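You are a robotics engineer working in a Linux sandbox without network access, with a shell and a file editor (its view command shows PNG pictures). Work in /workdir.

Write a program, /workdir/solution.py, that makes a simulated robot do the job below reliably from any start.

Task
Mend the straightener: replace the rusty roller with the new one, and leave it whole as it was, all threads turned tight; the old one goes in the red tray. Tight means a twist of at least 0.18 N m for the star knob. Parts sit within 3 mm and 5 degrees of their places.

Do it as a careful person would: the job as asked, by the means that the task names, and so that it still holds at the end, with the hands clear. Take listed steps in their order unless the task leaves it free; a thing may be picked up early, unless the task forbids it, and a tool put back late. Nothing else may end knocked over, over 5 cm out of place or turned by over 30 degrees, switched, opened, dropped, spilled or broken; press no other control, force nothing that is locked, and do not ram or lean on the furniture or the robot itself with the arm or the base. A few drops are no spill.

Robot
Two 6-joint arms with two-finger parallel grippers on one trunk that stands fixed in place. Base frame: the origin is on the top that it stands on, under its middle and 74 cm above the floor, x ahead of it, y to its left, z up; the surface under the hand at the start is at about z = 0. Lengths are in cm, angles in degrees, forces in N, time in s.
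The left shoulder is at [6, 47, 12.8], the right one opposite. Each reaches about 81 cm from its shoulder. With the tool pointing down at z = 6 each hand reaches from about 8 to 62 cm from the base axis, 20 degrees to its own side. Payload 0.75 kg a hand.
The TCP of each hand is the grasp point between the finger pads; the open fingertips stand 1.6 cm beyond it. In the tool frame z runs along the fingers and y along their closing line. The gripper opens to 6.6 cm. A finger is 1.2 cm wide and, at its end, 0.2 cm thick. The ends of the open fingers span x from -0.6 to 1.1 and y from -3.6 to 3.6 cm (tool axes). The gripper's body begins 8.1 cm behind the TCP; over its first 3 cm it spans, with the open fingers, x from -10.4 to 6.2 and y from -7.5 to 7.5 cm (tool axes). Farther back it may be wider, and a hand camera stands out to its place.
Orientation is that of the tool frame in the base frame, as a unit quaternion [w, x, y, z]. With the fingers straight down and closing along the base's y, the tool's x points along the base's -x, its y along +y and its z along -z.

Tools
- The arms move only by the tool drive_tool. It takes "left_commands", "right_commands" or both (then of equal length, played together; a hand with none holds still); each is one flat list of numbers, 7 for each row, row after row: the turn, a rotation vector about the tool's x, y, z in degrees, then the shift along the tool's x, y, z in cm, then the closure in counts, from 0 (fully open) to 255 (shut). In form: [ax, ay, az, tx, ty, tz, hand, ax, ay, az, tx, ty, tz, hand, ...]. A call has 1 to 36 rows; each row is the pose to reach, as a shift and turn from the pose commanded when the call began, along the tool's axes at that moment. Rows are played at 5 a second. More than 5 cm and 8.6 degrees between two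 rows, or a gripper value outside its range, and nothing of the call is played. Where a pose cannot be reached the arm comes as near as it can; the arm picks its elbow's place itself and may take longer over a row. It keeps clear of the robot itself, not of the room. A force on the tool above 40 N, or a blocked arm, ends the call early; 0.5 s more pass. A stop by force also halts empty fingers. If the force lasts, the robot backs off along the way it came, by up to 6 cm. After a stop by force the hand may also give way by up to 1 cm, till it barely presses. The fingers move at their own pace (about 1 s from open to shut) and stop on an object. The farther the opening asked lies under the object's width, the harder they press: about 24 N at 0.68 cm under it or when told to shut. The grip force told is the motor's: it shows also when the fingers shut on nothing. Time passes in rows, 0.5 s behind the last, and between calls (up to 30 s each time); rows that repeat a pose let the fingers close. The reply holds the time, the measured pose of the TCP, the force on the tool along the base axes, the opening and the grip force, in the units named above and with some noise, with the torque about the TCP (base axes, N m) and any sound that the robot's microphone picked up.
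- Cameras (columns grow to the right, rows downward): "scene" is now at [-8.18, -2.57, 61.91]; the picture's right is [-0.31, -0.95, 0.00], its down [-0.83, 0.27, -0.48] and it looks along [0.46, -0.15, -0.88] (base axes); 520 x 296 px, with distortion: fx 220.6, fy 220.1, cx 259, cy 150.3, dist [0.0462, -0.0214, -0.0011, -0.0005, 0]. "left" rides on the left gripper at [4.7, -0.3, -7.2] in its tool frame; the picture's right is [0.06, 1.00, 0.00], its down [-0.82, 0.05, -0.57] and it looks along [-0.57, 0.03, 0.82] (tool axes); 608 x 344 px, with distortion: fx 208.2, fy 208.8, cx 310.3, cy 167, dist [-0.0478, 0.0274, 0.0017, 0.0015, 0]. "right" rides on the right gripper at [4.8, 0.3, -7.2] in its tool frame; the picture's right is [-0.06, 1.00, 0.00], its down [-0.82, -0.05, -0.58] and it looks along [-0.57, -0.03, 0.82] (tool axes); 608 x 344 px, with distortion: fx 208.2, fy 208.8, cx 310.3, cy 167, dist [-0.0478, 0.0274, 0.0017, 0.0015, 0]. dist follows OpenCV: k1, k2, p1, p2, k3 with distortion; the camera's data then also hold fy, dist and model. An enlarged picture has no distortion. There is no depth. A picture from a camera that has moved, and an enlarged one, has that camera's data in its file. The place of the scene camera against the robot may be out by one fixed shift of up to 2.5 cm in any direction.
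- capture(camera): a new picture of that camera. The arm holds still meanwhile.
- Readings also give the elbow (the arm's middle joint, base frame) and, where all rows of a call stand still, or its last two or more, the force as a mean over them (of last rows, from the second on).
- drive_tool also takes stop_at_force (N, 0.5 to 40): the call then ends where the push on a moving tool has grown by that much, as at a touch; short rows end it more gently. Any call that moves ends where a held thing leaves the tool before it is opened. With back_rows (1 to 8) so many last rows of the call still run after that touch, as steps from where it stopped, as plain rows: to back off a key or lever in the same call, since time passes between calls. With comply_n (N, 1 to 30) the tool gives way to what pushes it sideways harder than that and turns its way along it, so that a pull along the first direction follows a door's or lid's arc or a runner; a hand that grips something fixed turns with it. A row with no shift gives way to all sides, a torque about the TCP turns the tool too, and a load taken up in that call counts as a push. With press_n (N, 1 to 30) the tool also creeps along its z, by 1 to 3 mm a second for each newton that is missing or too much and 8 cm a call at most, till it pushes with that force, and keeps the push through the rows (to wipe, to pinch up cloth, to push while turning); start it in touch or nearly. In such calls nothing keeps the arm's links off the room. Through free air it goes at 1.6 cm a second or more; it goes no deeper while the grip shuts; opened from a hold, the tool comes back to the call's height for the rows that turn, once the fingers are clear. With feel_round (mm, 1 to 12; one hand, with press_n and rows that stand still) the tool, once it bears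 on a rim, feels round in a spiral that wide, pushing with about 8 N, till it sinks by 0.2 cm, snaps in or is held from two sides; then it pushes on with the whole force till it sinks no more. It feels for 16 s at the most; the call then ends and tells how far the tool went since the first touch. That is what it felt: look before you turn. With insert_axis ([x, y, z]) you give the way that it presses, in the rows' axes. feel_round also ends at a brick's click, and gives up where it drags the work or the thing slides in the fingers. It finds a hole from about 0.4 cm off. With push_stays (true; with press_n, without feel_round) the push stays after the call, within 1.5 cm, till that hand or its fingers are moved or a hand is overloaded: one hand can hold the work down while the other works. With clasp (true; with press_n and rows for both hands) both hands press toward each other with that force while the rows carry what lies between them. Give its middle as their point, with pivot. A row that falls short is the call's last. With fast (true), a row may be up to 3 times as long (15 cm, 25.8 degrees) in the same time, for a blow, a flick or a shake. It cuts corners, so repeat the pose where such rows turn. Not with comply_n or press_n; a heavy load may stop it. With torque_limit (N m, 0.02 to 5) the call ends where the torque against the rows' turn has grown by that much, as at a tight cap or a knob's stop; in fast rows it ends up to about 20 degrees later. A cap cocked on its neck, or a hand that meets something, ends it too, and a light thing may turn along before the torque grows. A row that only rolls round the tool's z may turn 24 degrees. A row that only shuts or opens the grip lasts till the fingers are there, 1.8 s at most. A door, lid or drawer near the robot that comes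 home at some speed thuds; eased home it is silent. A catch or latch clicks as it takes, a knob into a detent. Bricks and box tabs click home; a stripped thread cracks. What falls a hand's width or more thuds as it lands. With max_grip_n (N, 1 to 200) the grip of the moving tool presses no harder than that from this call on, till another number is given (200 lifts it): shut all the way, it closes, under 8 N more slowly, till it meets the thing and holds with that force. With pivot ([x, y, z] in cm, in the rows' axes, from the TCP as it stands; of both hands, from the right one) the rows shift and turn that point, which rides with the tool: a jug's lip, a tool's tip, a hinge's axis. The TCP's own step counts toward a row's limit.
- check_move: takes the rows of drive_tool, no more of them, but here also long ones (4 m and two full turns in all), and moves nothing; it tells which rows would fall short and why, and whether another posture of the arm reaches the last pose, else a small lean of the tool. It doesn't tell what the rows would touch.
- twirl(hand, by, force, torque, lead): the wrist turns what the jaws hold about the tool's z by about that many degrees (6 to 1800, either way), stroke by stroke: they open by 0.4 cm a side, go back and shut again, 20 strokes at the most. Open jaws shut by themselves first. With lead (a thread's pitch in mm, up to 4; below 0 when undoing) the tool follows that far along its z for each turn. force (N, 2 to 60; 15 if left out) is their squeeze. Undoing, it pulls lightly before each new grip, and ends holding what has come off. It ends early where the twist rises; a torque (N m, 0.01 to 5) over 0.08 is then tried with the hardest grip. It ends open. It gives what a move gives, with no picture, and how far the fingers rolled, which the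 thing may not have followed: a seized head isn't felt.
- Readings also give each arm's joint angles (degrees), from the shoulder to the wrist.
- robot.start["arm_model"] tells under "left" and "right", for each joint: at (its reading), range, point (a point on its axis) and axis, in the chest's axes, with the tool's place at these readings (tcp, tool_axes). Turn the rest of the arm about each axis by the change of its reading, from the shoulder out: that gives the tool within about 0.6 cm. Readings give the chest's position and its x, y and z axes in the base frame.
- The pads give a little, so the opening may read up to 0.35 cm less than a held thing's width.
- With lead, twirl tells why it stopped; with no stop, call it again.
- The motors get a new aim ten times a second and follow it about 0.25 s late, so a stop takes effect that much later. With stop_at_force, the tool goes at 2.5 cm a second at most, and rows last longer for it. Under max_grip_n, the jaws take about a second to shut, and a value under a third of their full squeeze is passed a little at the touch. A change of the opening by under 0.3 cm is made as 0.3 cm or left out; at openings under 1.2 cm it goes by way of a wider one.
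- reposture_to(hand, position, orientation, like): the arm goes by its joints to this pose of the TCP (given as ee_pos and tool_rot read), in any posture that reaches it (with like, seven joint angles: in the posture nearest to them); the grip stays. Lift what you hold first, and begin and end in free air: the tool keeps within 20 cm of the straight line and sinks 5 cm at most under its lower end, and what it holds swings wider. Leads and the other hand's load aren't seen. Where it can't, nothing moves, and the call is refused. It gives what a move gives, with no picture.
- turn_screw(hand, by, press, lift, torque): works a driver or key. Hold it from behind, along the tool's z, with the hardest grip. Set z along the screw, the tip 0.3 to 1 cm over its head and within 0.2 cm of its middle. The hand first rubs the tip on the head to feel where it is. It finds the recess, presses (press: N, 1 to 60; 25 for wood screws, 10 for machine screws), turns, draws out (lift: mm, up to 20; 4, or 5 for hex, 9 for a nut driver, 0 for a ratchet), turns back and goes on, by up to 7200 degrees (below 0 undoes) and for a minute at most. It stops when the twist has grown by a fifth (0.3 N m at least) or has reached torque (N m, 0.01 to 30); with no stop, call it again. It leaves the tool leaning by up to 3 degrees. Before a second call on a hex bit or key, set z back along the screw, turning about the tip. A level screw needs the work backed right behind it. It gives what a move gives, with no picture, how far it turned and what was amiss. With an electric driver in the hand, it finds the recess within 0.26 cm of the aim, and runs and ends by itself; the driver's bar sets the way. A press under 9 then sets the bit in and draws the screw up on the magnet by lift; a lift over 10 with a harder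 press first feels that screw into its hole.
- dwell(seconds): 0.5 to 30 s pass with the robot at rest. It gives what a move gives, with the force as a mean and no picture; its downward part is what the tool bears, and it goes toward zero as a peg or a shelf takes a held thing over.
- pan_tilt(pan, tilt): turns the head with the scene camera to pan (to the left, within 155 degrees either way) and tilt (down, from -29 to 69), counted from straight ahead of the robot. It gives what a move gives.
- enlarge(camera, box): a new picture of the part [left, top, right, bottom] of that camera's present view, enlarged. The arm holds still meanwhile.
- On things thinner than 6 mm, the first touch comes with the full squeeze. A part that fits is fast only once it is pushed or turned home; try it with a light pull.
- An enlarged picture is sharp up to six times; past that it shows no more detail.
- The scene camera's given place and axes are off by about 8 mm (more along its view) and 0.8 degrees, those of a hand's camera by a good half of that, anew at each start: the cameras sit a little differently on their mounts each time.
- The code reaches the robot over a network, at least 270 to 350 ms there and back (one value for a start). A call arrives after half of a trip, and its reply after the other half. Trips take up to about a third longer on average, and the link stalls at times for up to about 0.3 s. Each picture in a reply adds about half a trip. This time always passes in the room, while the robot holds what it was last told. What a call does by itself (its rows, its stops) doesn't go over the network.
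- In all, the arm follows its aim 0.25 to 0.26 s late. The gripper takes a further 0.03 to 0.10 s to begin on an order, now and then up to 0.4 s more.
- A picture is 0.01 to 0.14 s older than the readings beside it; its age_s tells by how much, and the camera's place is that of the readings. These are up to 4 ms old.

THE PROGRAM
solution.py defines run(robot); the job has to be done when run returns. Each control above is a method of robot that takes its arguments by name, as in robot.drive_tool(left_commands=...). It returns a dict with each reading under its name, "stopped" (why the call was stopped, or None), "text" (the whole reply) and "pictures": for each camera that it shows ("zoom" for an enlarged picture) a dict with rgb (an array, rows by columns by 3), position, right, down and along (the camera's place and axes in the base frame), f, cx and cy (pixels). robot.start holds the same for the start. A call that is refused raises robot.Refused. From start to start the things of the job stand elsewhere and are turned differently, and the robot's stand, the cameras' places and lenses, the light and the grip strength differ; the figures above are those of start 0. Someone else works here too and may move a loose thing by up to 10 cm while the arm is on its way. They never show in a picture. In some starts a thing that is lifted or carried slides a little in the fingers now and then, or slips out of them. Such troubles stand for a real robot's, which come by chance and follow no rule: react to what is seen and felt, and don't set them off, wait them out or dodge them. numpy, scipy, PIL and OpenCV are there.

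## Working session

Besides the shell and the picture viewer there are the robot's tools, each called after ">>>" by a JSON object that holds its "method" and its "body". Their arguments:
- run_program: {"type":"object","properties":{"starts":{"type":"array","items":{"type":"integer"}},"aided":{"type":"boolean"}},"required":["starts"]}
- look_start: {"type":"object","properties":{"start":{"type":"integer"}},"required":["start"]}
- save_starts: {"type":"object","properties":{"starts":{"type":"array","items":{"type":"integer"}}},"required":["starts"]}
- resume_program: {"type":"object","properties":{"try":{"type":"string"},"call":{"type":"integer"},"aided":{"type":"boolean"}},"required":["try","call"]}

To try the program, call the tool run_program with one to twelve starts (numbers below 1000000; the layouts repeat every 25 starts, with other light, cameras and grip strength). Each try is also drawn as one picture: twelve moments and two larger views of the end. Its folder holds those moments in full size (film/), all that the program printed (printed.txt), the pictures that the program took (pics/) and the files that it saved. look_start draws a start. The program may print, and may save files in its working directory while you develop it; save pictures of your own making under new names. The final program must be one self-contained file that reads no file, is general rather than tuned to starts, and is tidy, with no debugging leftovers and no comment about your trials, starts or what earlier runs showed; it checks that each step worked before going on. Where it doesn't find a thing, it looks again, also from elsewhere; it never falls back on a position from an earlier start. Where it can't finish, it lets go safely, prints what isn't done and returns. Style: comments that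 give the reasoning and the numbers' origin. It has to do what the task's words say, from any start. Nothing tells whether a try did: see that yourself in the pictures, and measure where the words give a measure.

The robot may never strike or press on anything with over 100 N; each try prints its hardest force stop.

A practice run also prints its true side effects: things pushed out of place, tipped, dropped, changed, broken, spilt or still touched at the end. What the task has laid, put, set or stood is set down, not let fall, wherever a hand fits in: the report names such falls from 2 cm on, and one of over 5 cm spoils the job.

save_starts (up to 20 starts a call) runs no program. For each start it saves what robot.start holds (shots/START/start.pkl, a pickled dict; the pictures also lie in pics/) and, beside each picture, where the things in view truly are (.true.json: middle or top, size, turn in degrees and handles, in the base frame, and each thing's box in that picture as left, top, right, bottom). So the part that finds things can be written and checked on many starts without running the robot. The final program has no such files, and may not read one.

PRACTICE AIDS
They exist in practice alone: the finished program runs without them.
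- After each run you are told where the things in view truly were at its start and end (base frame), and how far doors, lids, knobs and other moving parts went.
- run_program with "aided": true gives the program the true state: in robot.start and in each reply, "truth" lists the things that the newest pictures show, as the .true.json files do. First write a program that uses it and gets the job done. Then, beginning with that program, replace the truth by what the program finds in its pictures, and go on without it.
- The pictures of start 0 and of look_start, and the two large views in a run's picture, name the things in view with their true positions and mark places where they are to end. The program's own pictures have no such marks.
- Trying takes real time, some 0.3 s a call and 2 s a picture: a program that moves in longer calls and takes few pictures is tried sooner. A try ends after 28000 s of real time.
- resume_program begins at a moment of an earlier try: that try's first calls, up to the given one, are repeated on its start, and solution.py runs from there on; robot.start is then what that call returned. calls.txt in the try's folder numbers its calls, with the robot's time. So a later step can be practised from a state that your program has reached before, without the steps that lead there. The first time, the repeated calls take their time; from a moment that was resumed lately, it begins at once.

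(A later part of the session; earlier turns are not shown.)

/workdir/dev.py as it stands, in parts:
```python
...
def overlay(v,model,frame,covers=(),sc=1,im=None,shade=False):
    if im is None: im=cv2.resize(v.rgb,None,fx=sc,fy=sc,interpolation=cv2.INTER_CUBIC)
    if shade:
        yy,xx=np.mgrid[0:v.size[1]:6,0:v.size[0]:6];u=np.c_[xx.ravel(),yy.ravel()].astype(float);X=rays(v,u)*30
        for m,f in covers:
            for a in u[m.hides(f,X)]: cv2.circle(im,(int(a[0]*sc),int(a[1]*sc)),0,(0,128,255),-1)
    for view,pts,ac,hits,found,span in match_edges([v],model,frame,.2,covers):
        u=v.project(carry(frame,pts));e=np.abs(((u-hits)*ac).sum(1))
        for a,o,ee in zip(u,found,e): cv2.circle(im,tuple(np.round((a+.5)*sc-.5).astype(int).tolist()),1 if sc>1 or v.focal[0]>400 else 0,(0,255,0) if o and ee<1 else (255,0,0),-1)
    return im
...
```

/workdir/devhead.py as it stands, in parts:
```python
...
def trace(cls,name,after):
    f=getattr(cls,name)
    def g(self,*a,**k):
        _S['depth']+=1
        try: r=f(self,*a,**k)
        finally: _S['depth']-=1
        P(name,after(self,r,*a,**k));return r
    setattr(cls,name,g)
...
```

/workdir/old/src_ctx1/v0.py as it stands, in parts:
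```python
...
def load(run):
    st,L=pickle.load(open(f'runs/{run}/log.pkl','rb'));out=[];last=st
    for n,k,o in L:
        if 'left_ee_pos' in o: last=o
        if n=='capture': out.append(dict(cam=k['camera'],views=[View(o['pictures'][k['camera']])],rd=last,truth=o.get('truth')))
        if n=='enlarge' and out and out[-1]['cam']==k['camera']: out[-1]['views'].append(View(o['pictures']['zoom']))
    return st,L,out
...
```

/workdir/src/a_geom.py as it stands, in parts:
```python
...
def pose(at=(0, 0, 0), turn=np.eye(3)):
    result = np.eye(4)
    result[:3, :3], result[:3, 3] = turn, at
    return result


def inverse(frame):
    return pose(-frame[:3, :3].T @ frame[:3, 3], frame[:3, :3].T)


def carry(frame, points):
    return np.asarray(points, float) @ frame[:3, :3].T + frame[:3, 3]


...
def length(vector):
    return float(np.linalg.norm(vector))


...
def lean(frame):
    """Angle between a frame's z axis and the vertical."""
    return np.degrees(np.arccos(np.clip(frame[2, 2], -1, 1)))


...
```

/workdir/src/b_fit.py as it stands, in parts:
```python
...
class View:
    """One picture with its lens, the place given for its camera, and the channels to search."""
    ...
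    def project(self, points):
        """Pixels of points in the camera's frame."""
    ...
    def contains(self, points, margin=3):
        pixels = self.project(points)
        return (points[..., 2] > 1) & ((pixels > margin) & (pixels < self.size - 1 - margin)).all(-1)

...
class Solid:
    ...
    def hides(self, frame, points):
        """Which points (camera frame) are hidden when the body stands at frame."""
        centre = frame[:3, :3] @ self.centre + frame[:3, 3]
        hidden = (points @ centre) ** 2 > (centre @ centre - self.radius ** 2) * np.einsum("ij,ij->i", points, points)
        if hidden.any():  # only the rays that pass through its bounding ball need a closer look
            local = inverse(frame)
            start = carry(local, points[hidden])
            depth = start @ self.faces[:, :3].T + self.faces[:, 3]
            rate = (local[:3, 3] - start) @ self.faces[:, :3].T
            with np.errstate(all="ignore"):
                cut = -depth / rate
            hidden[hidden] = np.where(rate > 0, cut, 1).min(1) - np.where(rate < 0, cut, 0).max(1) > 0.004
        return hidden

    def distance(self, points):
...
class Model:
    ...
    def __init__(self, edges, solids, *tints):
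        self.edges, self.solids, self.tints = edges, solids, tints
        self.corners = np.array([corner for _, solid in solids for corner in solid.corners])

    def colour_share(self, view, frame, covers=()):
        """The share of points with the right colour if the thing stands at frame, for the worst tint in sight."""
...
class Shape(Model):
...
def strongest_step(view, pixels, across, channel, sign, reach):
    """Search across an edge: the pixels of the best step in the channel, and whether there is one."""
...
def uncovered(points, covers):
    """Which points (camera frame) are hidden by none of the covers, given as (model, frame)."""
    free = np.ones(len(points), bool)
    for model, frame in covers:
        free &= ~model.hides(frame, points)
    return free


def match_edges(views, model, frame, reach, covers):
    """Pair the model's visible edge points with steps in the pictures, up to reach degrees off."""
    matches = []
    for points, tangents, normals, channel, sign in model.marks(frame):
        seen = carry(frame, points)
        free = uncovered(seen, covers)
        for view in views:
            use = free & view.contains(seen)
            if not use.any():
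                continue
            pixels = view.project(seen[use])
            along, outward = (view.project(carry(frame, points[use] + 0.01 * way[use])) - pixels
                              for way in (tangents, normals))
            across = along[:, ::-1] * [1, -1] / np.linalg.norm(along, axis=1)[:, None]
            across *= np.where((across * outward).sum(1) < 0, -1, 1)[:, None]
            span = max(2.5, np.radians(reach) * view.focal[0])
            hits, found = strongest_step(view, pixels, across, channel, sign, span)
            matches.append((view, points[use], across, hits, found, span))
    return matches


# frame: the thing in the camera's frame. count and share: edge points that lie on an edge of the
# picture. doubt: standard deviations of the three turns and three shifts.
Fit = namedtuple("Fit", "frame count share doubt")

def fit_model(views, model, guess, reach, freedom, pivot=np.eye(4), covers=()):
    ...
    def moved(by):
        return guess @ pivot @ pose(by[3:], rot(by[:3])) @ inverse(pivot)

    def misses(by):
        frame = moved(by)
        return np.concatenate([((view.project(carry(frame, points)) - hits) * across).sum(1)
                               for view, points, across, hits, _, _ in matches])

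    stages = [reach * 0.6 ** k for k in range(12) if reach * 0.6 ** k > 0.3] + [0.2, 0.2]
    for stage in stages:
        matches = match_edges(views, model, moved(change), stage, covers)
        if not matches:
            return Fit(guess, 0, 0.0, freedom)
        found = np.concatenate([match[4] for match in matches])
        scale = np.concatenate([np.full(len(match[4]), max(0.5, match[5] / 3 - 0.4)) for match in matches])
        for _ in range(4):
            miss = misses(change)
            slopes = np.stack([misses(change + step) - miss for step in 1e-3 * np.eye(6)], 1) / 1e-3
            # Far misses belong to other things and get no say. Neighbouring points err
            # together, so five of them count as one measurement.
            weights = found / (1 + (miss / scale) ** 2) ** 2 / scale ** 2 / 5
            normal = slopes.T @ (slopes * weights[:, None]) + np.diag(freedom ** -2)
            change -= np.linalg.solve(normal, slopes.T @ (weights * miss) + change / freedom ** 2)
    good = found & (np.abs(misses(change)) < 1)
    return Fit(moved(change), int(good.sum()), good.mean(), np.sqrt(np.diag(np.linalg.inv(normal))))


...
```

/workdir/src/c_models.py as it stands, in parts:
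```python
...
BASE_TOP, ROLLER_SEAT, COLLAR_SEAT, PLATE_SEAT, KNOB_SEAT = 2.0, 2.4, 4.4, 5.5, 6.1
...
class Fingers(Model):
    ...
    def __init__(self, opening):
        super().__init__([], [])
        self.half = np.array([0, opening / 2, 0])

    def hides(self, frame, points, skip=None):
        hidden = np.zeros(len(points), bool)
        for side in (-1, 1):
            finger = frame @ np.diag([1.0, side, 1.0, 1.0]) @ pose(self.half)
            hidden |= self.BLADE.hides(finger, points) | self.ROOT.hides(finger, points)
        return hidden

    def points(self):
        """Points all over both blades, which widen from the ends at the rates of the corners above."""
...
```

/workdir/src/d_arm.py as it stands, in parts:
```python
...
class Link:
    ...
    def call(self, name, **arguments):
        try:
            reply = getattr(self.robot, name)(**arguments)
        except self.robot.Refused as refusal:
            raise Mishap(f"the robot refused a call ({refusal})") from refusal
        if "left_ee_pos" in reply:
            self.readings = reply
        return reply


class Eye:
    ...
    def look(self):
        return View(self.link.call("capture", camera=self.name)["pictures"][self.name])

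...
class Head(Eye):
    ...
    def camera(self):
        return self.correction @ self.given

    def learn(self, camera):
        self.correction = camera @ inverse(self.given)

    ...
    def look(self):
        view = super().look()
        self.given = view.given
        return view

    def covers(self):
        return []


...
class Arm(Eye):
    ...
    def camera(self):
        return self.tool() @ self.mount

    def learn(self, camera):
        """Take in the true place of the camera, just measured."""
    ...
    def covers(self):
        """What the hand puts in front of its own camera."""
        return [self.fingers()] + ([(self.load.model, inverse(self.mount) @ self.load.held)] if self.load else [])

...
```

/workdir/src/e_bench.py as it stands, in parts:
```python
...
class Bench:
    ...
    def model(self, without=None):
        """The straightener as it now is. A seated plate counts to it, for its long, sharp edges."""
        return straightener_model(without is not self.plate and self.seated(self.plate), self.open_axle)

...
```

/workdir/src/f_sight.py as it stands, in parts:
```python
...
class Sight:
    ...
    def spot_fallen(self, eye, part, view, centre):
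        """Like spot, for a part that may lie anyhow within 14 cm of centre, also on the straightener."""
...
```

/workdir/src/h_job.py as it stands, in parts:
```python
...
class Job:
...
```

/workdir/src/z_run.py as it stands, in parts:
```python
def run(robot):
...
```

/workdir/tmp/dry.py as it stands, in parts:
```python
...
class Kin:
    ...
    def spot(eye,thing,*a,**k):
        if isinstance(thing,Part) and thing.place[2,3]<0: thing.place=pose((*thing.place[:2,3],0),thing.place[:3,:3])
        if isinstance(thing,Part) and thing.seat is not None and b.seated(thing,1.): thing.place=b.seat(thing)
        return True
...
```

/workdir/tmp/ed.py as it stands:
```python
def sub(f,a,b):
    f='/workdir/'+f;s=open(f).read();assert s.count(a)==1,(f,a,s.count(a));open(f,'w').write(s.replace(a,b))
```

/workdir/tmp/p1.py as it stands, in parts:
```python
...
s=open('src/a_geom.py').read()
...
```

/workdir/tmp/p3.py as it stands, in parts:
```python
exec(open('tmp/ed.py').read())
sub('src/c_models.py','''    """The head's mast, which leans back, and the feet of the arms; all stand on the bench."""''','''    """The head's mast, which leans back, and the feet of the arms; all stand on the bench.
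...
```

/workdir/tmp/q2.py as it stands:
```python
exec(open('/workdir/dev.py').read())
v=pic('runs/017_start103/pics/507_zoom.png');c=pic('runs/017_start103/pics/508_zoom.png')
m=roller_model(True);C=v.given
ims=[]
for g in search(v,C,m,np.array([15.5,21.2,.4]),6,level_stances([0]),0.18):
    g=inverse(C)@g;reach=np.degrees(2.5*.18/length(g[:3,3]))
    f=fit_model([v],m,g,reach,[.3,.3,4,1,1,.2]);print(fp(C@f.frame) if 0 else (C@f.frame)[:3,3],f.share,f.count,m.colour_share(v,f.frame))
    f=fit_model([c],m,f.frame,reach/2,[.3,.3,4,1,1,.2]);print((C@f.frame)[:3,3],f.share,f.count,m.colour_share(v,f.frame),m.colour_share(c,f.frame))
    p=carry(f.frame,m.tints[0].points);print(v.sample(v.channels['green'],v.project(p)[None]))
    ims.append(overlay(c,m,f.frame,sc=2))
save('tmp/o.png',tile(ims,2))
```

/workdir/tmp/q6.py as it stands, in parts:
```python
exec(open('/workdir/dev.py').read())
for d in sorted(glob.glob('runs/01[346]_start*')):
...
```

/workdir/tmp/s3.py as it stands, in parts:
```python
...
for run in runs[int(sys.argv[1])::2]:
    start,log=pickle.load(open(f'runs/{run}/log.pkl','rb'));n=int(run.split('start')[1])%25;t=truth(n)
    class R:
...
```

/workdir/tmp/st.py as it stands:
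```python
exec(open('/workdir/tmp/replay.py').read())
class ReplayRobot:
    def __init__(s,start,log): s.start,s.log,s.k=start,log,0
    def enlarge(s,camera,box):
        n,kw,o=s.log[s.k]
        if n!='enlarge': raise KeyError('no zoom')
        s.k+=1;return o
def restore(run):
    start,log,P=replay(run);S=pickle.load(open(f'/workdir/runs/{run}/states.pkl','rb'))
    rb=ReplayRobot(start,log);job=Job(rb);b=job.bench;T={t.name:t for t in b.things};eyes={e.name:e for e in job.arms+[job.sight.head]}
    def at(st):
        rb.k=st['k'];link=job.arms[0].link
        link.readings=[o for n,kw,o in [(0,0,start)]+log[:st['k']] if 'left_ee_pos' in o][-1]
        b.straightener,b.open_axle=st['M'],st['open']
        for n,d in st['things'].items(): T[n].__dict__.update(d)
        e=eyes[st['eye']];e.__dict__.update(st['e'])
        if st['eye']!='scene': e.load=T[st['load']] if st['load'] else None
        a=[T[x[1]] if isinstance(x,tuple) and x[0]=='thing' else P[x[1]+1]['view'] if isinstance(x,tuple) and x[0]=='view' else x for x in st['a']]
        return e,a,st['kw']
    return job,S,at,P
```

View /workdir/tmp/o.png

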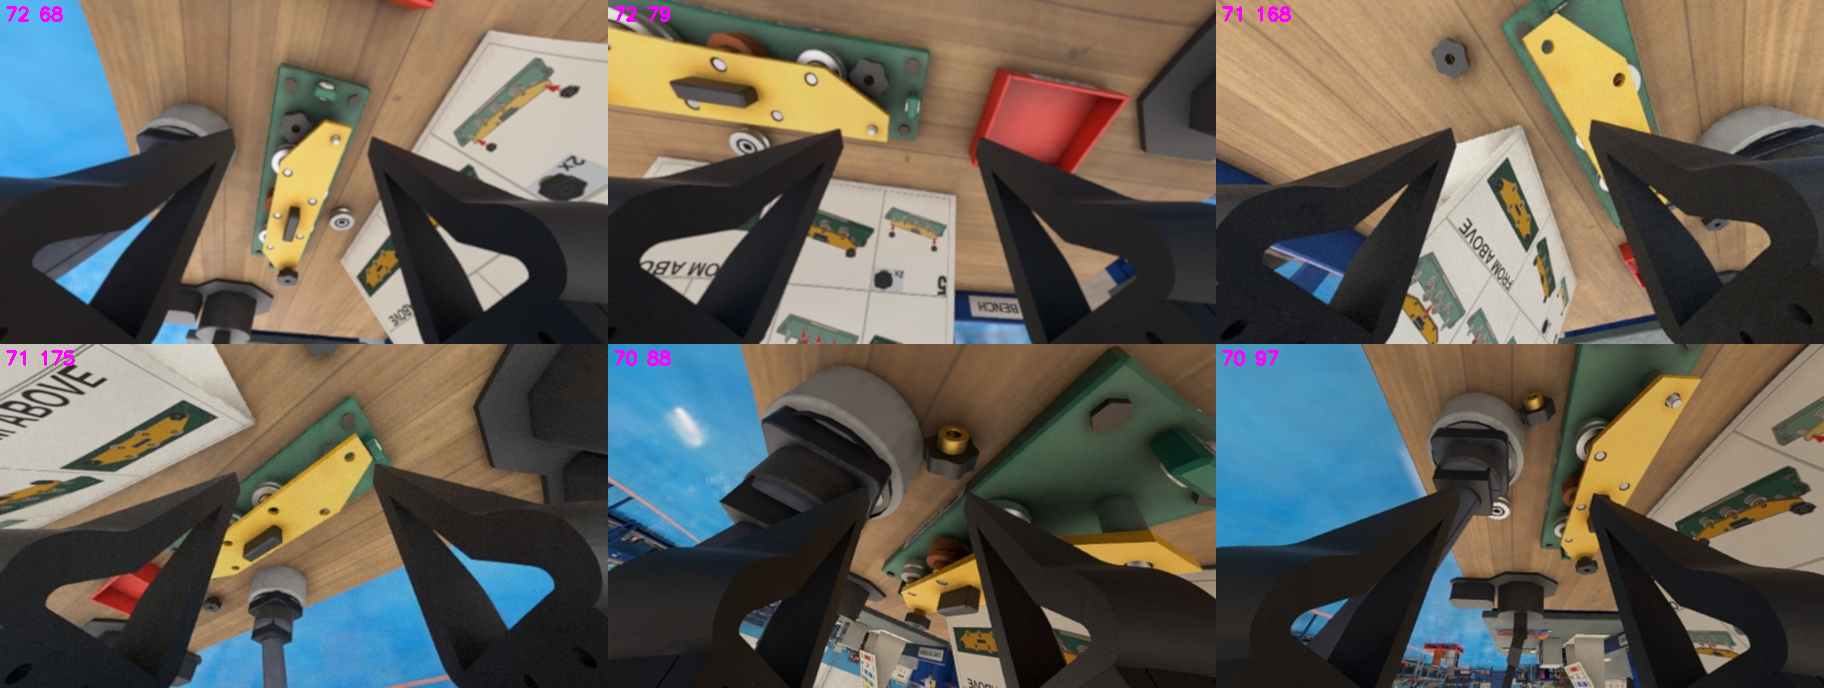

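```bash
cd /workdir; cat e2.py | head -60; cat tmp/d3.py; ls tmp/*.pkl; grep -c . runs/015_start6*/trace.txt
```

```text
# dev only: let go of the load in the middle of a carry
_DROP={'arm':None}
_drive=Arm.drive
def _dropping(self,rows,**k):
    d=_DROP.get('at')
    if d is not None and self.load and self.load.name==_DROP['part'] and _DROP.get('armed') and not k:
        R=np.array(rows,float).reshape(-1,7);T=self.read_tool()
        far=np.array([length((T[:3,:3]@r[3:6])[:2]) for r in R])
        if far.max()>d:
            i=int(np.argmax(far>d));R=R[:i+3];R[max(i-1,0):,6]=max(0,round(255*(1-(self.load.width+1.0)/6.6)));_DROP['at']=None
            P('DROP',self.load.name,'at',carry(T,R[i,3:6]));rows=R.ravel()
    return _drive(self,rows,**k)
Arm.drive=_dropping
_follow=Hands.follow
def _fol(self,arm,*a,**k):
    _DROP['armed']=True
    try: return _follow(self,arm,*a,**k)
    finally: _DROP['armed']=False
Hands.follow=_fol
def plan_drop(part,distance): _DROP.update(part=part.name,at=distance)
def seed_of(robot): return int(robot.start['pictures']['scene']['rgb'].astype(np.int64).sum()%100000)

def run(robot):
    job=Job(robot);b,h=job.bench,job.hands;rng=np.random.default_rng(seed_of(robot));out=[]
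    def drop(part,put,arm=None):
        arm=arm or h.nearest(part.place);h.acquaint(arm);h.surround(arm,part)
        if part in b.knobs: job.threads.unscrew(arm,part)
        else: h.clasp(arm,part)
        h.lift(arm,part);d=rng.uniform(2,7);plan_drop(part,d)
        try: put(arm);P('no drop');return
        except Mishap: h.recover(arm,part)
        guess=part.place;k0=len(_LOG)
        arm.look();h.travel(arm,arm.rest);hd=job.sight.head;hd.look();hd.look_at(carry(inverse(hd.camera()),guess[:3,3]),18)
        my=-10 if abs(M0+10)<2 else -5
        D=b.straightener@pose((-14,-my,0))
        name={'collar':'brass collar'}.get(part.name,'star knob' if 'knob' in part.name else part.name)
        hd.look()
        c=[t for t in _S['truth'] if t['name']==name and abs(t['yaw']+90)+t['tilt']>0.5 and not any(length(np.subtract(t['centre'],o))<.5 for o in done)]
        if not c: P('RESULT',part.name,'unseen');print(part.name,'unseen');out.append((part.name,None));return
        t=min(c,key=lambda t:length(carry(D,t['centre'])[:2]-guess[:2,3]));done.append(t['centre'])
        c=carry(D,t['centre']);part.place=pose((c[0],c[1],max(0,c[2]-1.2)),rot_z(t['yaw']+90))
        P('RESULT',part.name,round(d,1),t['centre'],t['yaw'],t['tilt'],'from',guess[:2,3]);print(part.name,round(d,1),t['centre'],t['yaw'],t['tilt'],'rolled',round(length(c[:2]-guess[:2,3])))
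        arm=h.nearest(part.place)
        for height in ((17,) if part is b.plate else (17,9+part.place[2,3])):
            g=h.viewpoint(arm,part.place,height)
            if g is None: continue
            h.travel(arm,g,5.4);v=arm.look();job.sight.orient(arm,v,part);k=len(_LOG)
            if part is not b.plate: arm.look_at(carry(inverse(arm.camera()),c),3)
            out.append((part.name,t,k0,k,arm.name,arm.camera(),arm.mount,D,guess))
        return t
    try:
        done=[];job.look_around();M0=[t for t in _S['truth'] if t['name']=='bridge plate'][0]['centre'][1] if any(t['name']=='bridge plate' for t in _S['truth']) else b.straightener[1,3]
        drop(b.knobs[1],h.park);drop(b.knobs[0],h.park);t=drop(b.plate,h.park)
        if t and t['centre'][2]>4.5 and t['tilt']<25: job.take_off(b.plate)
        job.find_rusty();drop(b.collar,h.park);drop(b.rusty,h.put_in_tray,job.arms[1]);drop(b.spare,h.put_on)
    except Exception as e:
        P(_tb.format_exc());print('FAILED',repr(e))
    _dump(robot);_pk.dump(out,open('drops.pkl','wb'))
exec(open('/workdir/tmp/st.py').read())
import time
def shrink(v,k):
    return View(dict(rgb=cv2.resize(v.rgb,None,fx=k,fy=k,interpolation=cv2.INTER_AREA),f=v.focal[0]*k,fy=v.focal[1]*k,cx=(v.centre[0]+.5)*k-.5,cy=(v.centre[1]+.5)*k-.5,dist=v.dist,position=v.given[:3,3],right=v.given[:3,0],down=v.given[:3,1],along=v.given[:3,2]))
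def cases(seeds):
  for s in seeds:
    job,S,at,P=restore(f'015_start{s}');b=job.bench;T={t.name:t for t in b.things}
    for d in pickle.load(open(f'runs/015_start{s}/drops.pkl','rb')):
        if d[1] is None: continue
        name,t,k0,k,arm,cam,mount,DD,guess=d
        st=[x for x in S if x['k']==k and x['f']=='orient'][0];e,a,kw=at(st);e.learn(cam);part=T[name];c=carry(DD,t['centre'])
        v=P[k]['view'];z=P[k+1]['view'] if name!='bridge plate' else None
        def look_at(p,r,z=z,v=v):
            if z is None: return v
            q=carry(inverse(z.given)@v.given,p)
            if z.contains(q[None],60)[0]: return shrink(z,.625)
            return v
        e.look_at=look_at;part.place=guess if length(guess[:2,3]-c[:2])<12 else pose(c)
        yield s,job,e,part,v,z,t,c
if __name__=='__main__':
  for s,job,e,part,v,z,t,c in cases(map(int,sys.argv[1:])):
    t0=time.time();job.sight.spot_fallen(e,part,v);cam=e.camera()
    R=[(job.sight.merit(f),length(carry(cam@f.frame,part.middle)-c),lean(cam@f.frame),f) for r,f in job.sight.debug if f];R.sort(key=lambda r:-r[0])
    print(s,part.name[:9],t['tilt'],f'{time.time()-t0:.0f}s',' | '.join(f'm{m:.0f} d{d:.1f} t{l:.0f} n{f.count} {f.share:.2f}' for m,d,l,f in R[:3]),flush=True)
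tmp/m1.pkl
tmp/or.pkl
tmp/poses7.pkl
runs/015_start62/trace.txt:165
runs/015_start63/trace.txt:23
runs/015_start64/trace.txt:164
runs/015_start65/trace.txt:160
runs/015_start66/trace.txt:117
runs/015_start67/trace.txt:118
runs/015_start68/trace.txt:117
runs/015_start69/trace.txt:166
```

```bash
cd /workdir; export OMP_NUM_THREADS=1 OPENBLAS_NUM_THREADS=1; mkdir -p cases; cat > tmp/mkcases.py <<'EOF'
# cut drop cases out of logged runs: python3 tmp/mkcases.py RUN...
exec(open('/workdir/dev.py').read())
import re
def tname(n): return {'collar':'brass collar'}.get(n,'star knob' if 'knob' in n else n)
def make(run):
    start,log=pickle.load(open(f'runs/{run}/log.pkl','rb'));S=pickle.load(open(f'runs/{run}/states.pkl','rb'))
    allt=[t for n,kw,o in log for t in o.get('truth') or []]
    my=[t['centre'][1] for t in start['truth']+allt if t['name']=='bridge plate'][0];my=-10 if abs(my+10)<2 else -5
    def pack(st,name,t,tag,e=None):
        k=[x[1] for x in st['a'] if isinstance(x,tuple) and x[0]=='view'][0];cam=st['eye'];o=log[k][2];wide=o['pictures'].get(cam) or o['pictures']['zoom']
        zs=[]
        for n,kw,z in log[k+1:]:
            if n!='enlarge': break
            zs.append(z['pictures']['zoom'])
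        rd=[o for n,kw,o in [(0,0,start)]+log[:k+1] if 'left_ee_pos' in o][-1];rd={a:b for a,b in rd.items() if a!='pictures'}
        D=st['M']@pose((-14,-my,0))
        pickle.dump(dict(start=start,rd=rd,st=st,e=e,wide=wide,zooms=zs,name=name,t=t,c=carry(D,t['centre'])),open(f'cases/{run[-2:] if run[-3]=="t" else run[-3:]}_{k+1:03d}_{tag}.pkl','wb'))
    if os.path.exists(f'runs/{run}/drops.pkl'):
        for d in pickle.load(open(f'runs/{run}/drops.pkl','rb')):
            if d[1] is None: continue
            name,t,k0,k,arm,cam,mount,DD,guess=d
            st=dict([x for x in S if x['k']==k and x['f']=='orient'][0]);c=carry(DD,t['centre'])
            st['things']=dict(st['things']);st['things'][name]=dict(st['things'][name],place=guess if length(guess[:2,3]-c[:2])<12 else pose((*c[:2],0)))
            pack(st,name,t,name.split()[-1],cam)
        return
    lines=open(f'runs/{run}/trace.txt').read().split('\n');open_=None;seen=set()
    for l in lines:
        m=re.match(r'\[(\d+) \d+s\]\s*(.*)',l)
        if not m: continue
        k,l=int(m[1]),m[2]
        if l.startswith('DROP'): open_=l[5:l.index(' at ')]
        elif l.startswith('====='): open_=None
        elif open_ and l.startswith('spot ') and open_ in l:
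            st=[x for x in S if x['f']=='spot' and x['k']<=k and x['a'][0][1]==open_][-1];kk=st['a'][1][1]
            tr=[t for t in log[kk][2].get('truth') or [] if t['name']==tname(open_)]
            if st['eye']=='scene' or not tr or kk in seen: continue
            seen.add(kk);D=st['M']@pose((-14,-my,0));p=st['things'][open_]['place']
            tr=[t for t in tr if not any(n!=open_ and tname(n)==tname(open_) and d['place'] is not None and length(carry(D,t['centre'])[:2]-d['place'][:2,3])<1.2 for n,d in st['things'].items())]
            if tr: pack(st,open_,min(tr,key=lambda t:length(carry(D,t['centre'])-p[:3,3])),open_.split()[-1])
for r in sys.argv[1:]:
    try: make(r)
    except Exception as e: print(r,repr(e))
EOF
python3 tmp/mkcases.py $(cd runs; ls -d 015_* 016_*); ls cases | wc -l; ls cases | tr '\n' ' '
cat > tmp/cs.py <<'EOF'
exec(open('/workdir/dev.py').read())
import time
class FakeRobot:
    def __init__(s,start): s.start=start
def rescale(v,k,x0=0,y0=0,w=None,h=None):
    im=v.rgb[y0:y0+(h or v.size[1]),x0:x0+(w or v.size[0])]
    return View(dict(rgb=cv2.resize(im,None,fx=k,fy=k,interpolation=cv2.INTER_AREA if k<1 else cv2.INTER_CUBIC),f=v.focal[0]*k,fy=v.focal[1]*k,cx=(v.centre[0]-x0+.5)*k-.5,cy=(v.centre[1]-y0+.5)*k-.5,dist=v.dist,position=v.given[:3,3],right=v.given[:3,0],down=v.given[:3,1],along=v.given[:3,2]))
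def case(f):
    d=pickle.load(open(f,'rb'));st=d['st'];job=Job(FakeRobot(d['start']));b=job.bench;T={t.name:t for t in b.things}
    job.arms[0].link.readings=d['rd'];b.straightener,b.open_axle=st['M'],st['open']
    for n,x in st['things'].items(): T[n].__dict__.update(x)
    e={e.name:e for e in job.arms+[job.sight.head]}[st['eye']];e.__dict__.update(st['e'])
    if d['e'] is not None: e.learn(d['e'])
    v=View(d['wide']);zs=[View(z) for z in d['zooms']];e.zooms=0
    def look_at(p,r):
        e.zooms+=1
        k=1/(2*np.clip(r/length(p)*e.first_view.focal[1]/e.first_view.size[1],1/12,.45));f=k*e.first_view.focal[0]
        ok=[z for z in zs if z.contains(p[None],max(r-3,1.5)/length(p)*z.focal[0])[0]]
        if ok:
            z=min(ok,key=lambda z:abs(np.log(z.focal[0]/f)));return z if z.focal[0]<1.15*f else rescale(z,f/z.focal[0])
        return v
    e.look_at=look_at
    return job,e,T[d['name']],v,d['t'],d['c']
def names(pats): return sorted({f for p in (pats or ['*']) for f in glob.glob(f'/workdir/cases/*{p}*')})
EOF
cat > tmp/c1.py <<'EOF'
exec(open('/workdir/tmp/cs.py').read())
from multiprocessing import Pool
def one(f):
    job,e,part,v,t,c=case(f);t0=time.time();s=job.sight;g=part.place
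    vis=uncovered(carry(inverse(e.camera()),c[None]),e.covers())[0] and v.contains(carry(inverse(e.camera()),c[None]))[0]
    how='spot' if s.spot(e,part,v,heights=(0,BASE_TOP,COLLAR_SEAT,KNOB_SEAT)) else 'fall' if s.spot_fallen(e,part,v,part.place[:2,3]) else None
    r='none'
    if how:
        d=carry(part.place,part.middle)-c;l=lean(part.place);tt=t['tilt']
        if 'knob' not in part.name and part.round: l,tt=min(l,180-l),min(tt,180-tt)
        r=('ok  ' if length(d)<(0.9 if part.round else 1.2) and abs(l-tt)<12 else 'BAD ')+f'{how} d{d} lean {l:.0f}'
    return f"{os.path.basename(f)[:-4]:16s} tilt {t['tilt']:3d} z {t['centre'][2]:.1f} vis {int(vis)} {time.time()-t0:3.0f}s {r}"
with Pool(2) as p: R=p.map(one,names(sys.argv[1:]),1)
open('tmp/c1.out','w').write('\n'.join(R))
print('\n'.join(r for r in R if ' ok ' not in r));print(len(R),'ok',sum(' ok ' in r for r in R),'bad',sum('BAD' in r for r in R))
EOF
timeout 560 python3 tmp/c1.py
```

```text
129
62_071_knob.pkl 62_074_knob.pkl 62_148_knob.pkl 62_151_knob.pkl 62_178_plate.pkl 62_222_collar.pkl 62_225_collar.pkl 62_251_roller.pkl 62_254_roller.pkl 62_278_roller.pkl 62_281_roller.pkl 64_130_knob.pkl 64_133_knob.pkl 64_158_plate.pkl 64_196_collar.pkl 64_199_collar.pkl 64_229_roller.pkl 64_232_roller.pkl 64_256_roller.pkl 64_259_roller.pkl 65_077_knob.pkl 65_080_knob.pkl 65_146_knob.pkl 65_149_knob.pkl 65_173_plate.pkl 65_260_roller.pkl 65_263_roller.pkl 66_076_knob.pkl 66_079_knob.pkl 67_066_knob.pkl 67_069_knob.pkl 68_065_knob.pkl 68_068_knob.pkl 69_156_knob.pkl 69_159_knob.pkl 69_186_plate.pkl 69_232_collar.pkl 69_235_collar.pkl 69_259_roller.pkl 69_262_roller.pkl 69_285_roller.pkl 69_288_roller.pkl 70_068_knob.pkl 70_070_knob.pkl 70_079_knob.pkl 70_088_knob.pkl 70_097_knob.pkl 70_106_knob.pkl 70_116_knob.pkl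 70_134_knob.pkl 70_143_knob.pkl 70_150_knob.pkl 70_159_knob.pkl 70_168_knob.pkl 70_177_knob.pkl 70_189_knob.pkl 70_208_knob.pkl 70_217_knob.pkl 70_227_knob.pkl 70_237_knob.pkl 70_248_knob.pkl 70_256_knob.pkl 70_266_knob.pkl 70_285_knob.pkl 70_287_knob.pkl 70_297_knob.pkl 70_307_knob.pkl 70_317_knob.pkl 70_325_knob.pkl 70_334_knob.pkl 70_344_knob.pkl 70_353_knob.pkl 70_364_knob.pkl 70_382_knob.pkl 70_391_knob.pkl 70_399_knob.pkl 70_408_knob.pkl 70_417_knob.pkl 70_425_knob.pkl 70_435_knob.pkl 70_453_knob.pkl 70_462_knob.pkl 70_470_knob.pkl 70_480_knob.pkl 70_490_knob.pkl 70_499_knob.pkl 70_511_knob.pkl 71_166_plate.pkl 71_168_plate.pkl 71_175_plate.pkl 72_065_knob.pkl 72_068_knob.pkl 72_079_knob.pkl 72_088_knob.pkl 73_068_knob.pkl 73_071_knob.pkl 73_079_knob.pkl 73_088_knob.pkl 73_117_knob.pkl 73_126_knob.pkl 73_129_knob.pkl 73_133_knob.pkl 73_156_knob.pkl 73_165_knob.pkl 73_191_knob.pkl 73_267_plate.pkl 73_269_plate.pkl 73_282_plate.pkl 73_333_roller.pkl 73_335_roller.pkl 73_337_roller.pkl 73_343_roller.pkl 73_347_roller.pkl 73_364_roller.pkl 73_367_roller.pkl 73_386_roller.pkl 73_390_roller.pkl 73_413_roller.pkl 73_456_collar.pkl 73_459_collar.pkl 73_477_collar.pkl 73_512_knob.pkl 73_514_knob.pkl 73_522_knob.pkl 73_538_knob.pkl 73_540_knob.pkl 73_551_knob.pkl 73_564_knob.pkl 73_570_knob.pkl 
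```

```bash
cd /workdir; export OMP_NUM_THREADS=1 OPENBLAS_NUM_THREADS=1; pkill -f c1.py; cd cases; rm 70_{159,168,177,189,208,217,227,237,248,256,266,287,297,307,317,325,334,344,353,364,382,391,399,408,417,425,435,453,462,470,480,490,499,511}_knob.pkl; cd ..; cat > tmp/c2.py <<'EOF'
exec(open('/workdir/tmp/cs.py').read())
import cProfile,pstats
job,e,part,v,t,c=case(names(sys.argv[1:])[0])
cProfile.run('job.sight.spot_fallen(e,part,v,part.place[:2,3])','tmp/prof')
pstats.Stats('tmp/prof').sort_stats('cumtime').print_stats(22)
EOF
python3 tmp/c2.py 72_079 | tail -28 | cut -c1-150
```

```text
   Ordered by: cumulative time
   List reduced from 253 to 22 due to restriction <22>

   ncalls  tottime  percall  cumtime  percall filename:lineno(function)
        1    0.000    0.000   45.105   45.105 {built-in method builtins.exec}
        1    0.000    0.000   45.105   45.105 <string>:1(<module>)
        1    0.003    0.003   45.105   45.105 /workdir/src/f_sight.py:99(spot_fallen)
      125    0.012    0.000   41.126    0.329 /workdir/src/f_sight.py:103(fits_near)
      396    0.535    0.001   39.616    0.100 /workdir/src/b_fit.py:204(fit_model)
     2376    0.430    0.000   23.291    0.010 /workdir/src/b_fit.py:178(match_edges)
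   724617    9.659    0.000   16.409    0.000 /workdir/src/b_fit.py:56(hides)
    15528    0.202    0.000   16.317    0.001 /workdir/src/b_fit.py:170(uncovered)
    66924    0.945    0.000   15.215    0.000 /workdir/src/b_fit.py:217(misses)
   110136    0.804    0.000   15.071    0.000 /workdir/src/b_fit.py:112(hides)
   352209   10.448    0.000   12.309    0.000 /workdir/src/b_fit.py:25(project)
    18851    1.297    0.000    5.840    0.000 /workdir/src/b_fit.py:140(marks)
        3    0.723    0.241    3.719    1.240 /workdir/src/b_fit.py:245(search)
  1296776    2.948    0.000    2.948    0.000 {method 'reduce' of 'numpy.ufunc' objects}
    15528    0.252    0.000    2.746    0.000 /workdir/src/c_models.py:213(hides)
      151    0.030    0.000    2.260    0.015 /workdir/src/b_fit.py:262(slopes)
   449634    2.049    0.000    2.148    0.000 /workdir/src/a_geom.py:61(carry)
       57    0.002    0.000    2.093    0.037 /workdir/src/b_fit.py:257(layer)
    10774    0.926    0.000    1.973    0.000 /workdir/src/b_fit.py:156(strongest_step)
    69696    0.400    0.000    1.799    0.000 /workdir/src/b_fit.py:214(moved)
   724617    1.682    0.000    1.682    0.000 {built-in method numpy._core._multiarray_umath.c_einsum}
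```

```bash
cd /workdir; export OMP_NUM_THREADS=1 OPENBLAS_NUM_THREADS=1; cat > tmp/p4.py <<'EOF'
exec(open('tmp/ed.py').read())
sub('src/b_fit.py','''        centre = frame[:3, :3] @ self.centre + frame[:3, 3]
        hidden = (points @ centre) ** 2 > (centre @ centre - self.radius ** 2) * np.einsum("ij,ij->i", points, points)
        if hidden.any():  # only the rays that pass through its bounding ball need a closer look
            local = inverse(frame)
            start = carry(local, points[hidden])
            depth = start @ self.faces[:, :3].T + self.faces[:, 3]
            rate = (local[:3, 3] - start) @ self.faces[:, :3].T
            with np.errstate(all="ignore"):
                cut = -depth / rate
            hidden[hidden] = np.where(rate > 0, cut, 1).min(1) - np.where(rate < 0, cut, 0).max(1) > 0.004
        return hidden
''','''        local = inverse(frame)
        start = carry(local, points)
        depth = start @ self.faces[:, :3].T + self.faces[:, 3]
        rate = (local[:3, 3] - start) @ self.faces[:, :3].T
        with np.errstate(all="ignore"):
            cut = -depth / rate
        return np.where(rate > 0, cut, 1).min(1) - np.where(rate < 0, cut, 0).max(1) > 0.004
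''')
sub('src/b_fit.py','''        self.corners = np.array([corner for _, solid in solids for corner in solid.corners])
''','''        self.corners = np.array([corner for _, solid in solids for corner in solid.corners])
        self.balls = np.array([(*solid.centre, solid.radius) for _, solid in solids])
''')
sub('src/b_fit.py','''        hidden = np.zeros(len(points), bool)
        for name, solid in self.solids:
            if name != skip:
                hidden |= solid.hides(frame, points)
        return hidden

    def distance(self, frame, points):''','''        """Only the rays that pass through a solid's bounding ball need a closer look."""
        centres, radii = carry(frame, self.balls[:, :3]), self.balls[:, 3]
        near = (centres @ points.T) ** 2 > np.outer((centres ** 2).sum(1) - radii ** 2, (points ** 2).sum(1))
        hidden = np.zeros(len(points), bool)
        for k in np.flatnonzero(near.any(1)):
            name, solid = self.solids[k]
            if name != skip:
                hidden[near[k]] |= solid.hides(frame, points[near[k]])
        return hidden

    def distance(self, frame, points):''')
sub('src/c_models.py','''        super().__init__([], [])
        self.half = np.array([0, opening / 2, 0])

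    def hides(self, frame, points, skip=None):
        hidden = np.zeros(len(points), bool)
        for side in (-1, 1):
            finger = frame @ np.diag([1.0, side, 1.0, 1.0]) @ pose(self.half)
            hidden |= self.BLADE.hides(finger, points) | self.ROOT.hides(finger, points)
        return hidden
''','''        super().__init__([], [("blade", self.BLADE), ("root", self.ROOT)])
        self.half = np.array([0, opening / 2, 0])

    def hides(self, frame, points, skip=None):
        one, other = (frame @ np.diag([1.0, side, 1.0, 1.0]) @ pose(self.half) for side in (-1, 1))
        return super().hides(one, points) | super().hides(other, points)
''')
s=open('src/b_fit.py').read()
a=s.index('def match_edges');b=s.index('# frame: the thing in the camera')
s=s[:a]+'''def match_edges(view, model, frame, span, covers):
    """Pair the model's visible edge points with steps in the picture, up to span pixels off: the
    points, the directions across their edges, the pixels of the steps, and which were found."""
    marks = list(model.marks(frame))
    points, tangents, normals = (np.vstack([mark[k] for mark in marks]) for k in range(3))
    edges = np.repeat(np.arange(len(marks)), [len(mark[0]) for mark in marks])
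    seen = carry(frame, points)
    use = view.contains(seen) & uncovered(seen, covers)
    points, edges, pixels = points[use], edges[use], view.project(seen[use])
    along, outward = (view.project(carry(frame, points + 0.01 * way[use])) - pixels for way in (tangents, normals))
    across = along[:, ::-1] * [1, -1] / np.linalg.norm(along, axis=1)[:, None]
    across *= np.where((across * outward).sum(1) < 0, -1, 1)[:, None]
    hits, found = pixels.copy(), np.zeros(len(points), bool)
    for edge in np.unique(edges):
        on = edges == edge
        hits[on], found[on] = strongest_step(view, pixels[on], across[on], *marks[edge][3:], span)
    return points, across, hits, found


'''+s[b:]
open('src/b_fit.py','w').write(s)
sub('src/b_fit.py','''                               for view, points, across, hits, _, _ in matches])''','''                               for view, (points, across, hits, _) in zip(views, matches)])''')
sub('src/b_fit.py','''        matches = match_edges(views, model, moved(change), stage, covers)
        if not matches:
            return Fit(guess, 0, 0.0, freedom)
        found = np.concatenate([match[4] for match in matches])
        scale = np.concatenate([np.full(len(match[4]), max(0.5, match[5] / 3 - 0.4)) for match in matches])
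''','''        spans = np.array([max(2.5, np.radians(stage) * view.focal[0]) for view in views])
        matches = [match_edges(view, model, moved(change), span, covers) for view, span in zip(views, spans)]
        found = np.concatenate([match[3] for match in matches])
        if not found.any():
            return Fit(guess, 0, 0.0)
        scale = np.repeat(np.maximum(0.5, spans / 3 - 0.4), [len(match[3]) for match in matches])
''')
sub('src/b_fit.py','''    return Fit(moved(change), int(good.sum()), good.mean(), np.sqrt(np.diag(np.linalg.inv(normal))))''','''    return Fit(moved(change), int(good.sum()), good.mean())''')
sub('src/b_fit.py','''# frame: the thing in the camera's frame. count and share: edge points that lie on an edge of the
# picture. doubt: standard deviations of the three turns and three shifts.
Fit = namedtuple("Fit", "frame count share doubt")''','''# frame: the thing in the camera's frame. count and share: edge points that lie on an edge of the picture.
Fit = namedtuple("Fit", "frame count share")''')
sub('dev.py','''    for view,pts,ac,hits,found,span in match_edges([v],model,frame,.2,covers):''','''    for pts,ac,hits,found in [match_edges(v,model,frame,max(2.5,np.radians(.2)*v.focal[0]),covers)]:''')
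EOF
grep -n doubt src/*; python3 tmp/p4.py; python3 tmp/c2.py 72_079 | tail -28 | cut -c1-150 | head -18; python3 tmp/q2.py | head -3
```

```text
src/b_fit.py:200:# picture. doubt: standard deviations of the three turns and three shifts.
src/b_fit.py:201:Fit = namedtuple("Fit", "frame count share doubt")
   Ordered by: cumulative time
   List reduced from 258 to 22 due to restriction <22>

   ncalls  tottime  percall  cumtime  percall filename:lineno(function)
        1    0.000    0.000   23.540   23.540 {built-in method builtins.exec}
        1    0.000    0.000   23.540   23.540 <string>:1(<module>)
        1    0.003    0.003   23.540   23.540 /workdir/src/f_sight.py:99(spot_fallen)
      125    0.011    0.000   19.467    0.156 /workdir/src/f_sight.py:103(fits_near)
      396    0.566    0.001   18.325    0.046 /workdir/src/b_fit.py:202(fit_model)
     2376    0.349    0.000   10.821    0.005 /workdir/src/b_fit.py:179(match_edges)
    46152    1.371    0.000    6.852    0.000 /workdir/src/b_fit.py:109(hides)
    66924    0.398    0.000    6.346    0.000 /workdir/src/b_fit.py:215(misses)
    18851    1.327    0.000    6.105    0.000 /workdir/src/b_fit.py:141(marks)
     3648    0.080    0.000    5.045    0.001 /workdir/src/b_fit.py:171(uncovered)
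    78589    3.431    0.000    3.968    0.000 /workdir/src/b_fit.py:25(project)
    44989    1.666    0.000    3.869    0.000 /workdir/src/b_fit.py:56(hides)
        3    0.735    0.245    3.771    1.257 /workdir/src/b_fit.py:244(search)
   343003    2.332    0.000    2.332    0.000 {method 'reduce' of 'numpy.ufunc' objects}
[16.43 19.1   0.37] 0.7916666666666666 152 1.0
[16.41 19.09  0.33] 0.6770833333333334 130 1.0 1.0
[[-0.82 -0.81 -0.78 -0.81 -0.82 -0.79 -0.78 -0.78 -0.79 -0.81 -0.86 -0.87 -0.86 -0.86 -0.84 -0.79]]
```

```bash
cd /workdir; export OMP_NUM_THREADS=1 OPENBLAS_NUM_THREADS=1; time python3 tmp/c1.py; cp tmp/c1.out tmp/c1.base
```

```text
62_178_plate     tilt  12 z 7.5 vis 1   1s BAD spot d[-0.79  3.17 -6.35] lean 2
65_080_knob      tilt  44 z 1.3 vis 1   8s BAD fall d[0.57 0.12 0.72] lean 46
65_146_knob      tilt   1 z 10.2 vis 1  18s BAD fall d[-4.92  6.03 -2.74] lean 82
65_149_knob      tilt   1 z 10.2 vis 1   6s BAD fall d[ 2.49 -6.9  -9.94] lean 17
66_076_knob      tilt   2 z 10.3 vis 1  21s none
66_079_knob      tilt   2 z 10.3 vis 1  20s none
67_066_knob      tilt   1 z 9.7 vis 1  19s BAD fall d[ 1.72 -5.33 -5.71] lean 81
67_069_knob      tilt   1 z 9.7 vis 1  18s none
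68_065_knob      tilt   1 z 9.9 vis 1  19s none
68_068_knob      tilt   1 z 9.9 vis 1  20s BAD fall d[ 1.67 -1.5  -5.42] lean 81
69_232_collar    tilt  90 z 1.0 vis 1   7s BAD fall d[ 4.35 -2.32  5.43] lean 27
70_068_knob      tilt  90 z 1.8 vis 0  17s none
70_070_knob      tilt  90 z 1.8 vis 1  18s none
70_088_knob      tilt  90 z 1.8 vis 1  23s none
70_097_knob      tilt  90 z 1.8 vis 1  19s none
70_106_knob      tilt  90 z 1.8 vis 1  19s none
70_116_knob      tilt  90 z 1.8 vis 1  20s none
70_134_knob      tilt  90 z 1.8 vis 1  23s none
70_143_knob      tilt  90 z 1.8 vis 1  15s none
70_285_knob      tilt  90 z 1.8 vis 0   4s none
71_166_plate     tilt  12 z 7.8 vis 0  24s none
71_168_plate     tilt  12 z 7.8 vis 0  23s none
71_175_plate     tilt  12 z 7.8 vis 1   1s BAD spot d[-3.93  5.5  -6.63] lean 2
72_065_knob      tilt   0 z 3.1 vis 1  19s none
72_068_knob      tilt   0 z 3.1 vis 1  19s none
72_079_knob      tilt   0 z 3.1 vis 1  21s none
72_088_knob      tilt   0 z 3.1 vis 1  19s none
73_068_knob      tilt 180 z 1.1 vis 1  20s none
73_071_knob      tilt 180 z 1.1 vis 1  19s none
73_079_knob      tilt 180 z 1.1 vis 1  19s none
73_088_knob      tilt 180 z 1.1 vis 0  19s none
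73_117_knob      tilt 180 z 1.1 vis 1  23s BAD fall d[-0.98 -0.67  0.15] lean 176
73_126_knob      tilt 180 z 1.1 vis 1   1s BAD fall d[-0.93 -0.56 -0.01] lean 176
73_129_knob      tilt 180 z 1.1 vis 1   1s BAD fall d[-0.94 -0.43  0.01] lean 176
73_133_knob      tilt 180 z 1.1 vis 1   1s BAD fall d[-0.85 -0.71  0.42] lean 176
73_165_knob      tilt  90 z 1.8 vis 1  17s BAD fall d[ 0.3  -0.39  1.41] lean 89
73_335_roller    tilt  90 z 2.0 vis 0   4s none
73_337_roller    tilt  90 z 2.0 vis 0   7s none
73_512_knob      tilt  44 z 1.3 vis 0  18s none
73_540_knob      tilt 180 z 1.1 vis 1   0s BAD spot d[ 0.03 -0.11 -0.42] lean 0
95 ok 55 bad 14
real	7m7.892s
user	13m40.568s
sys	0m1.582s
```

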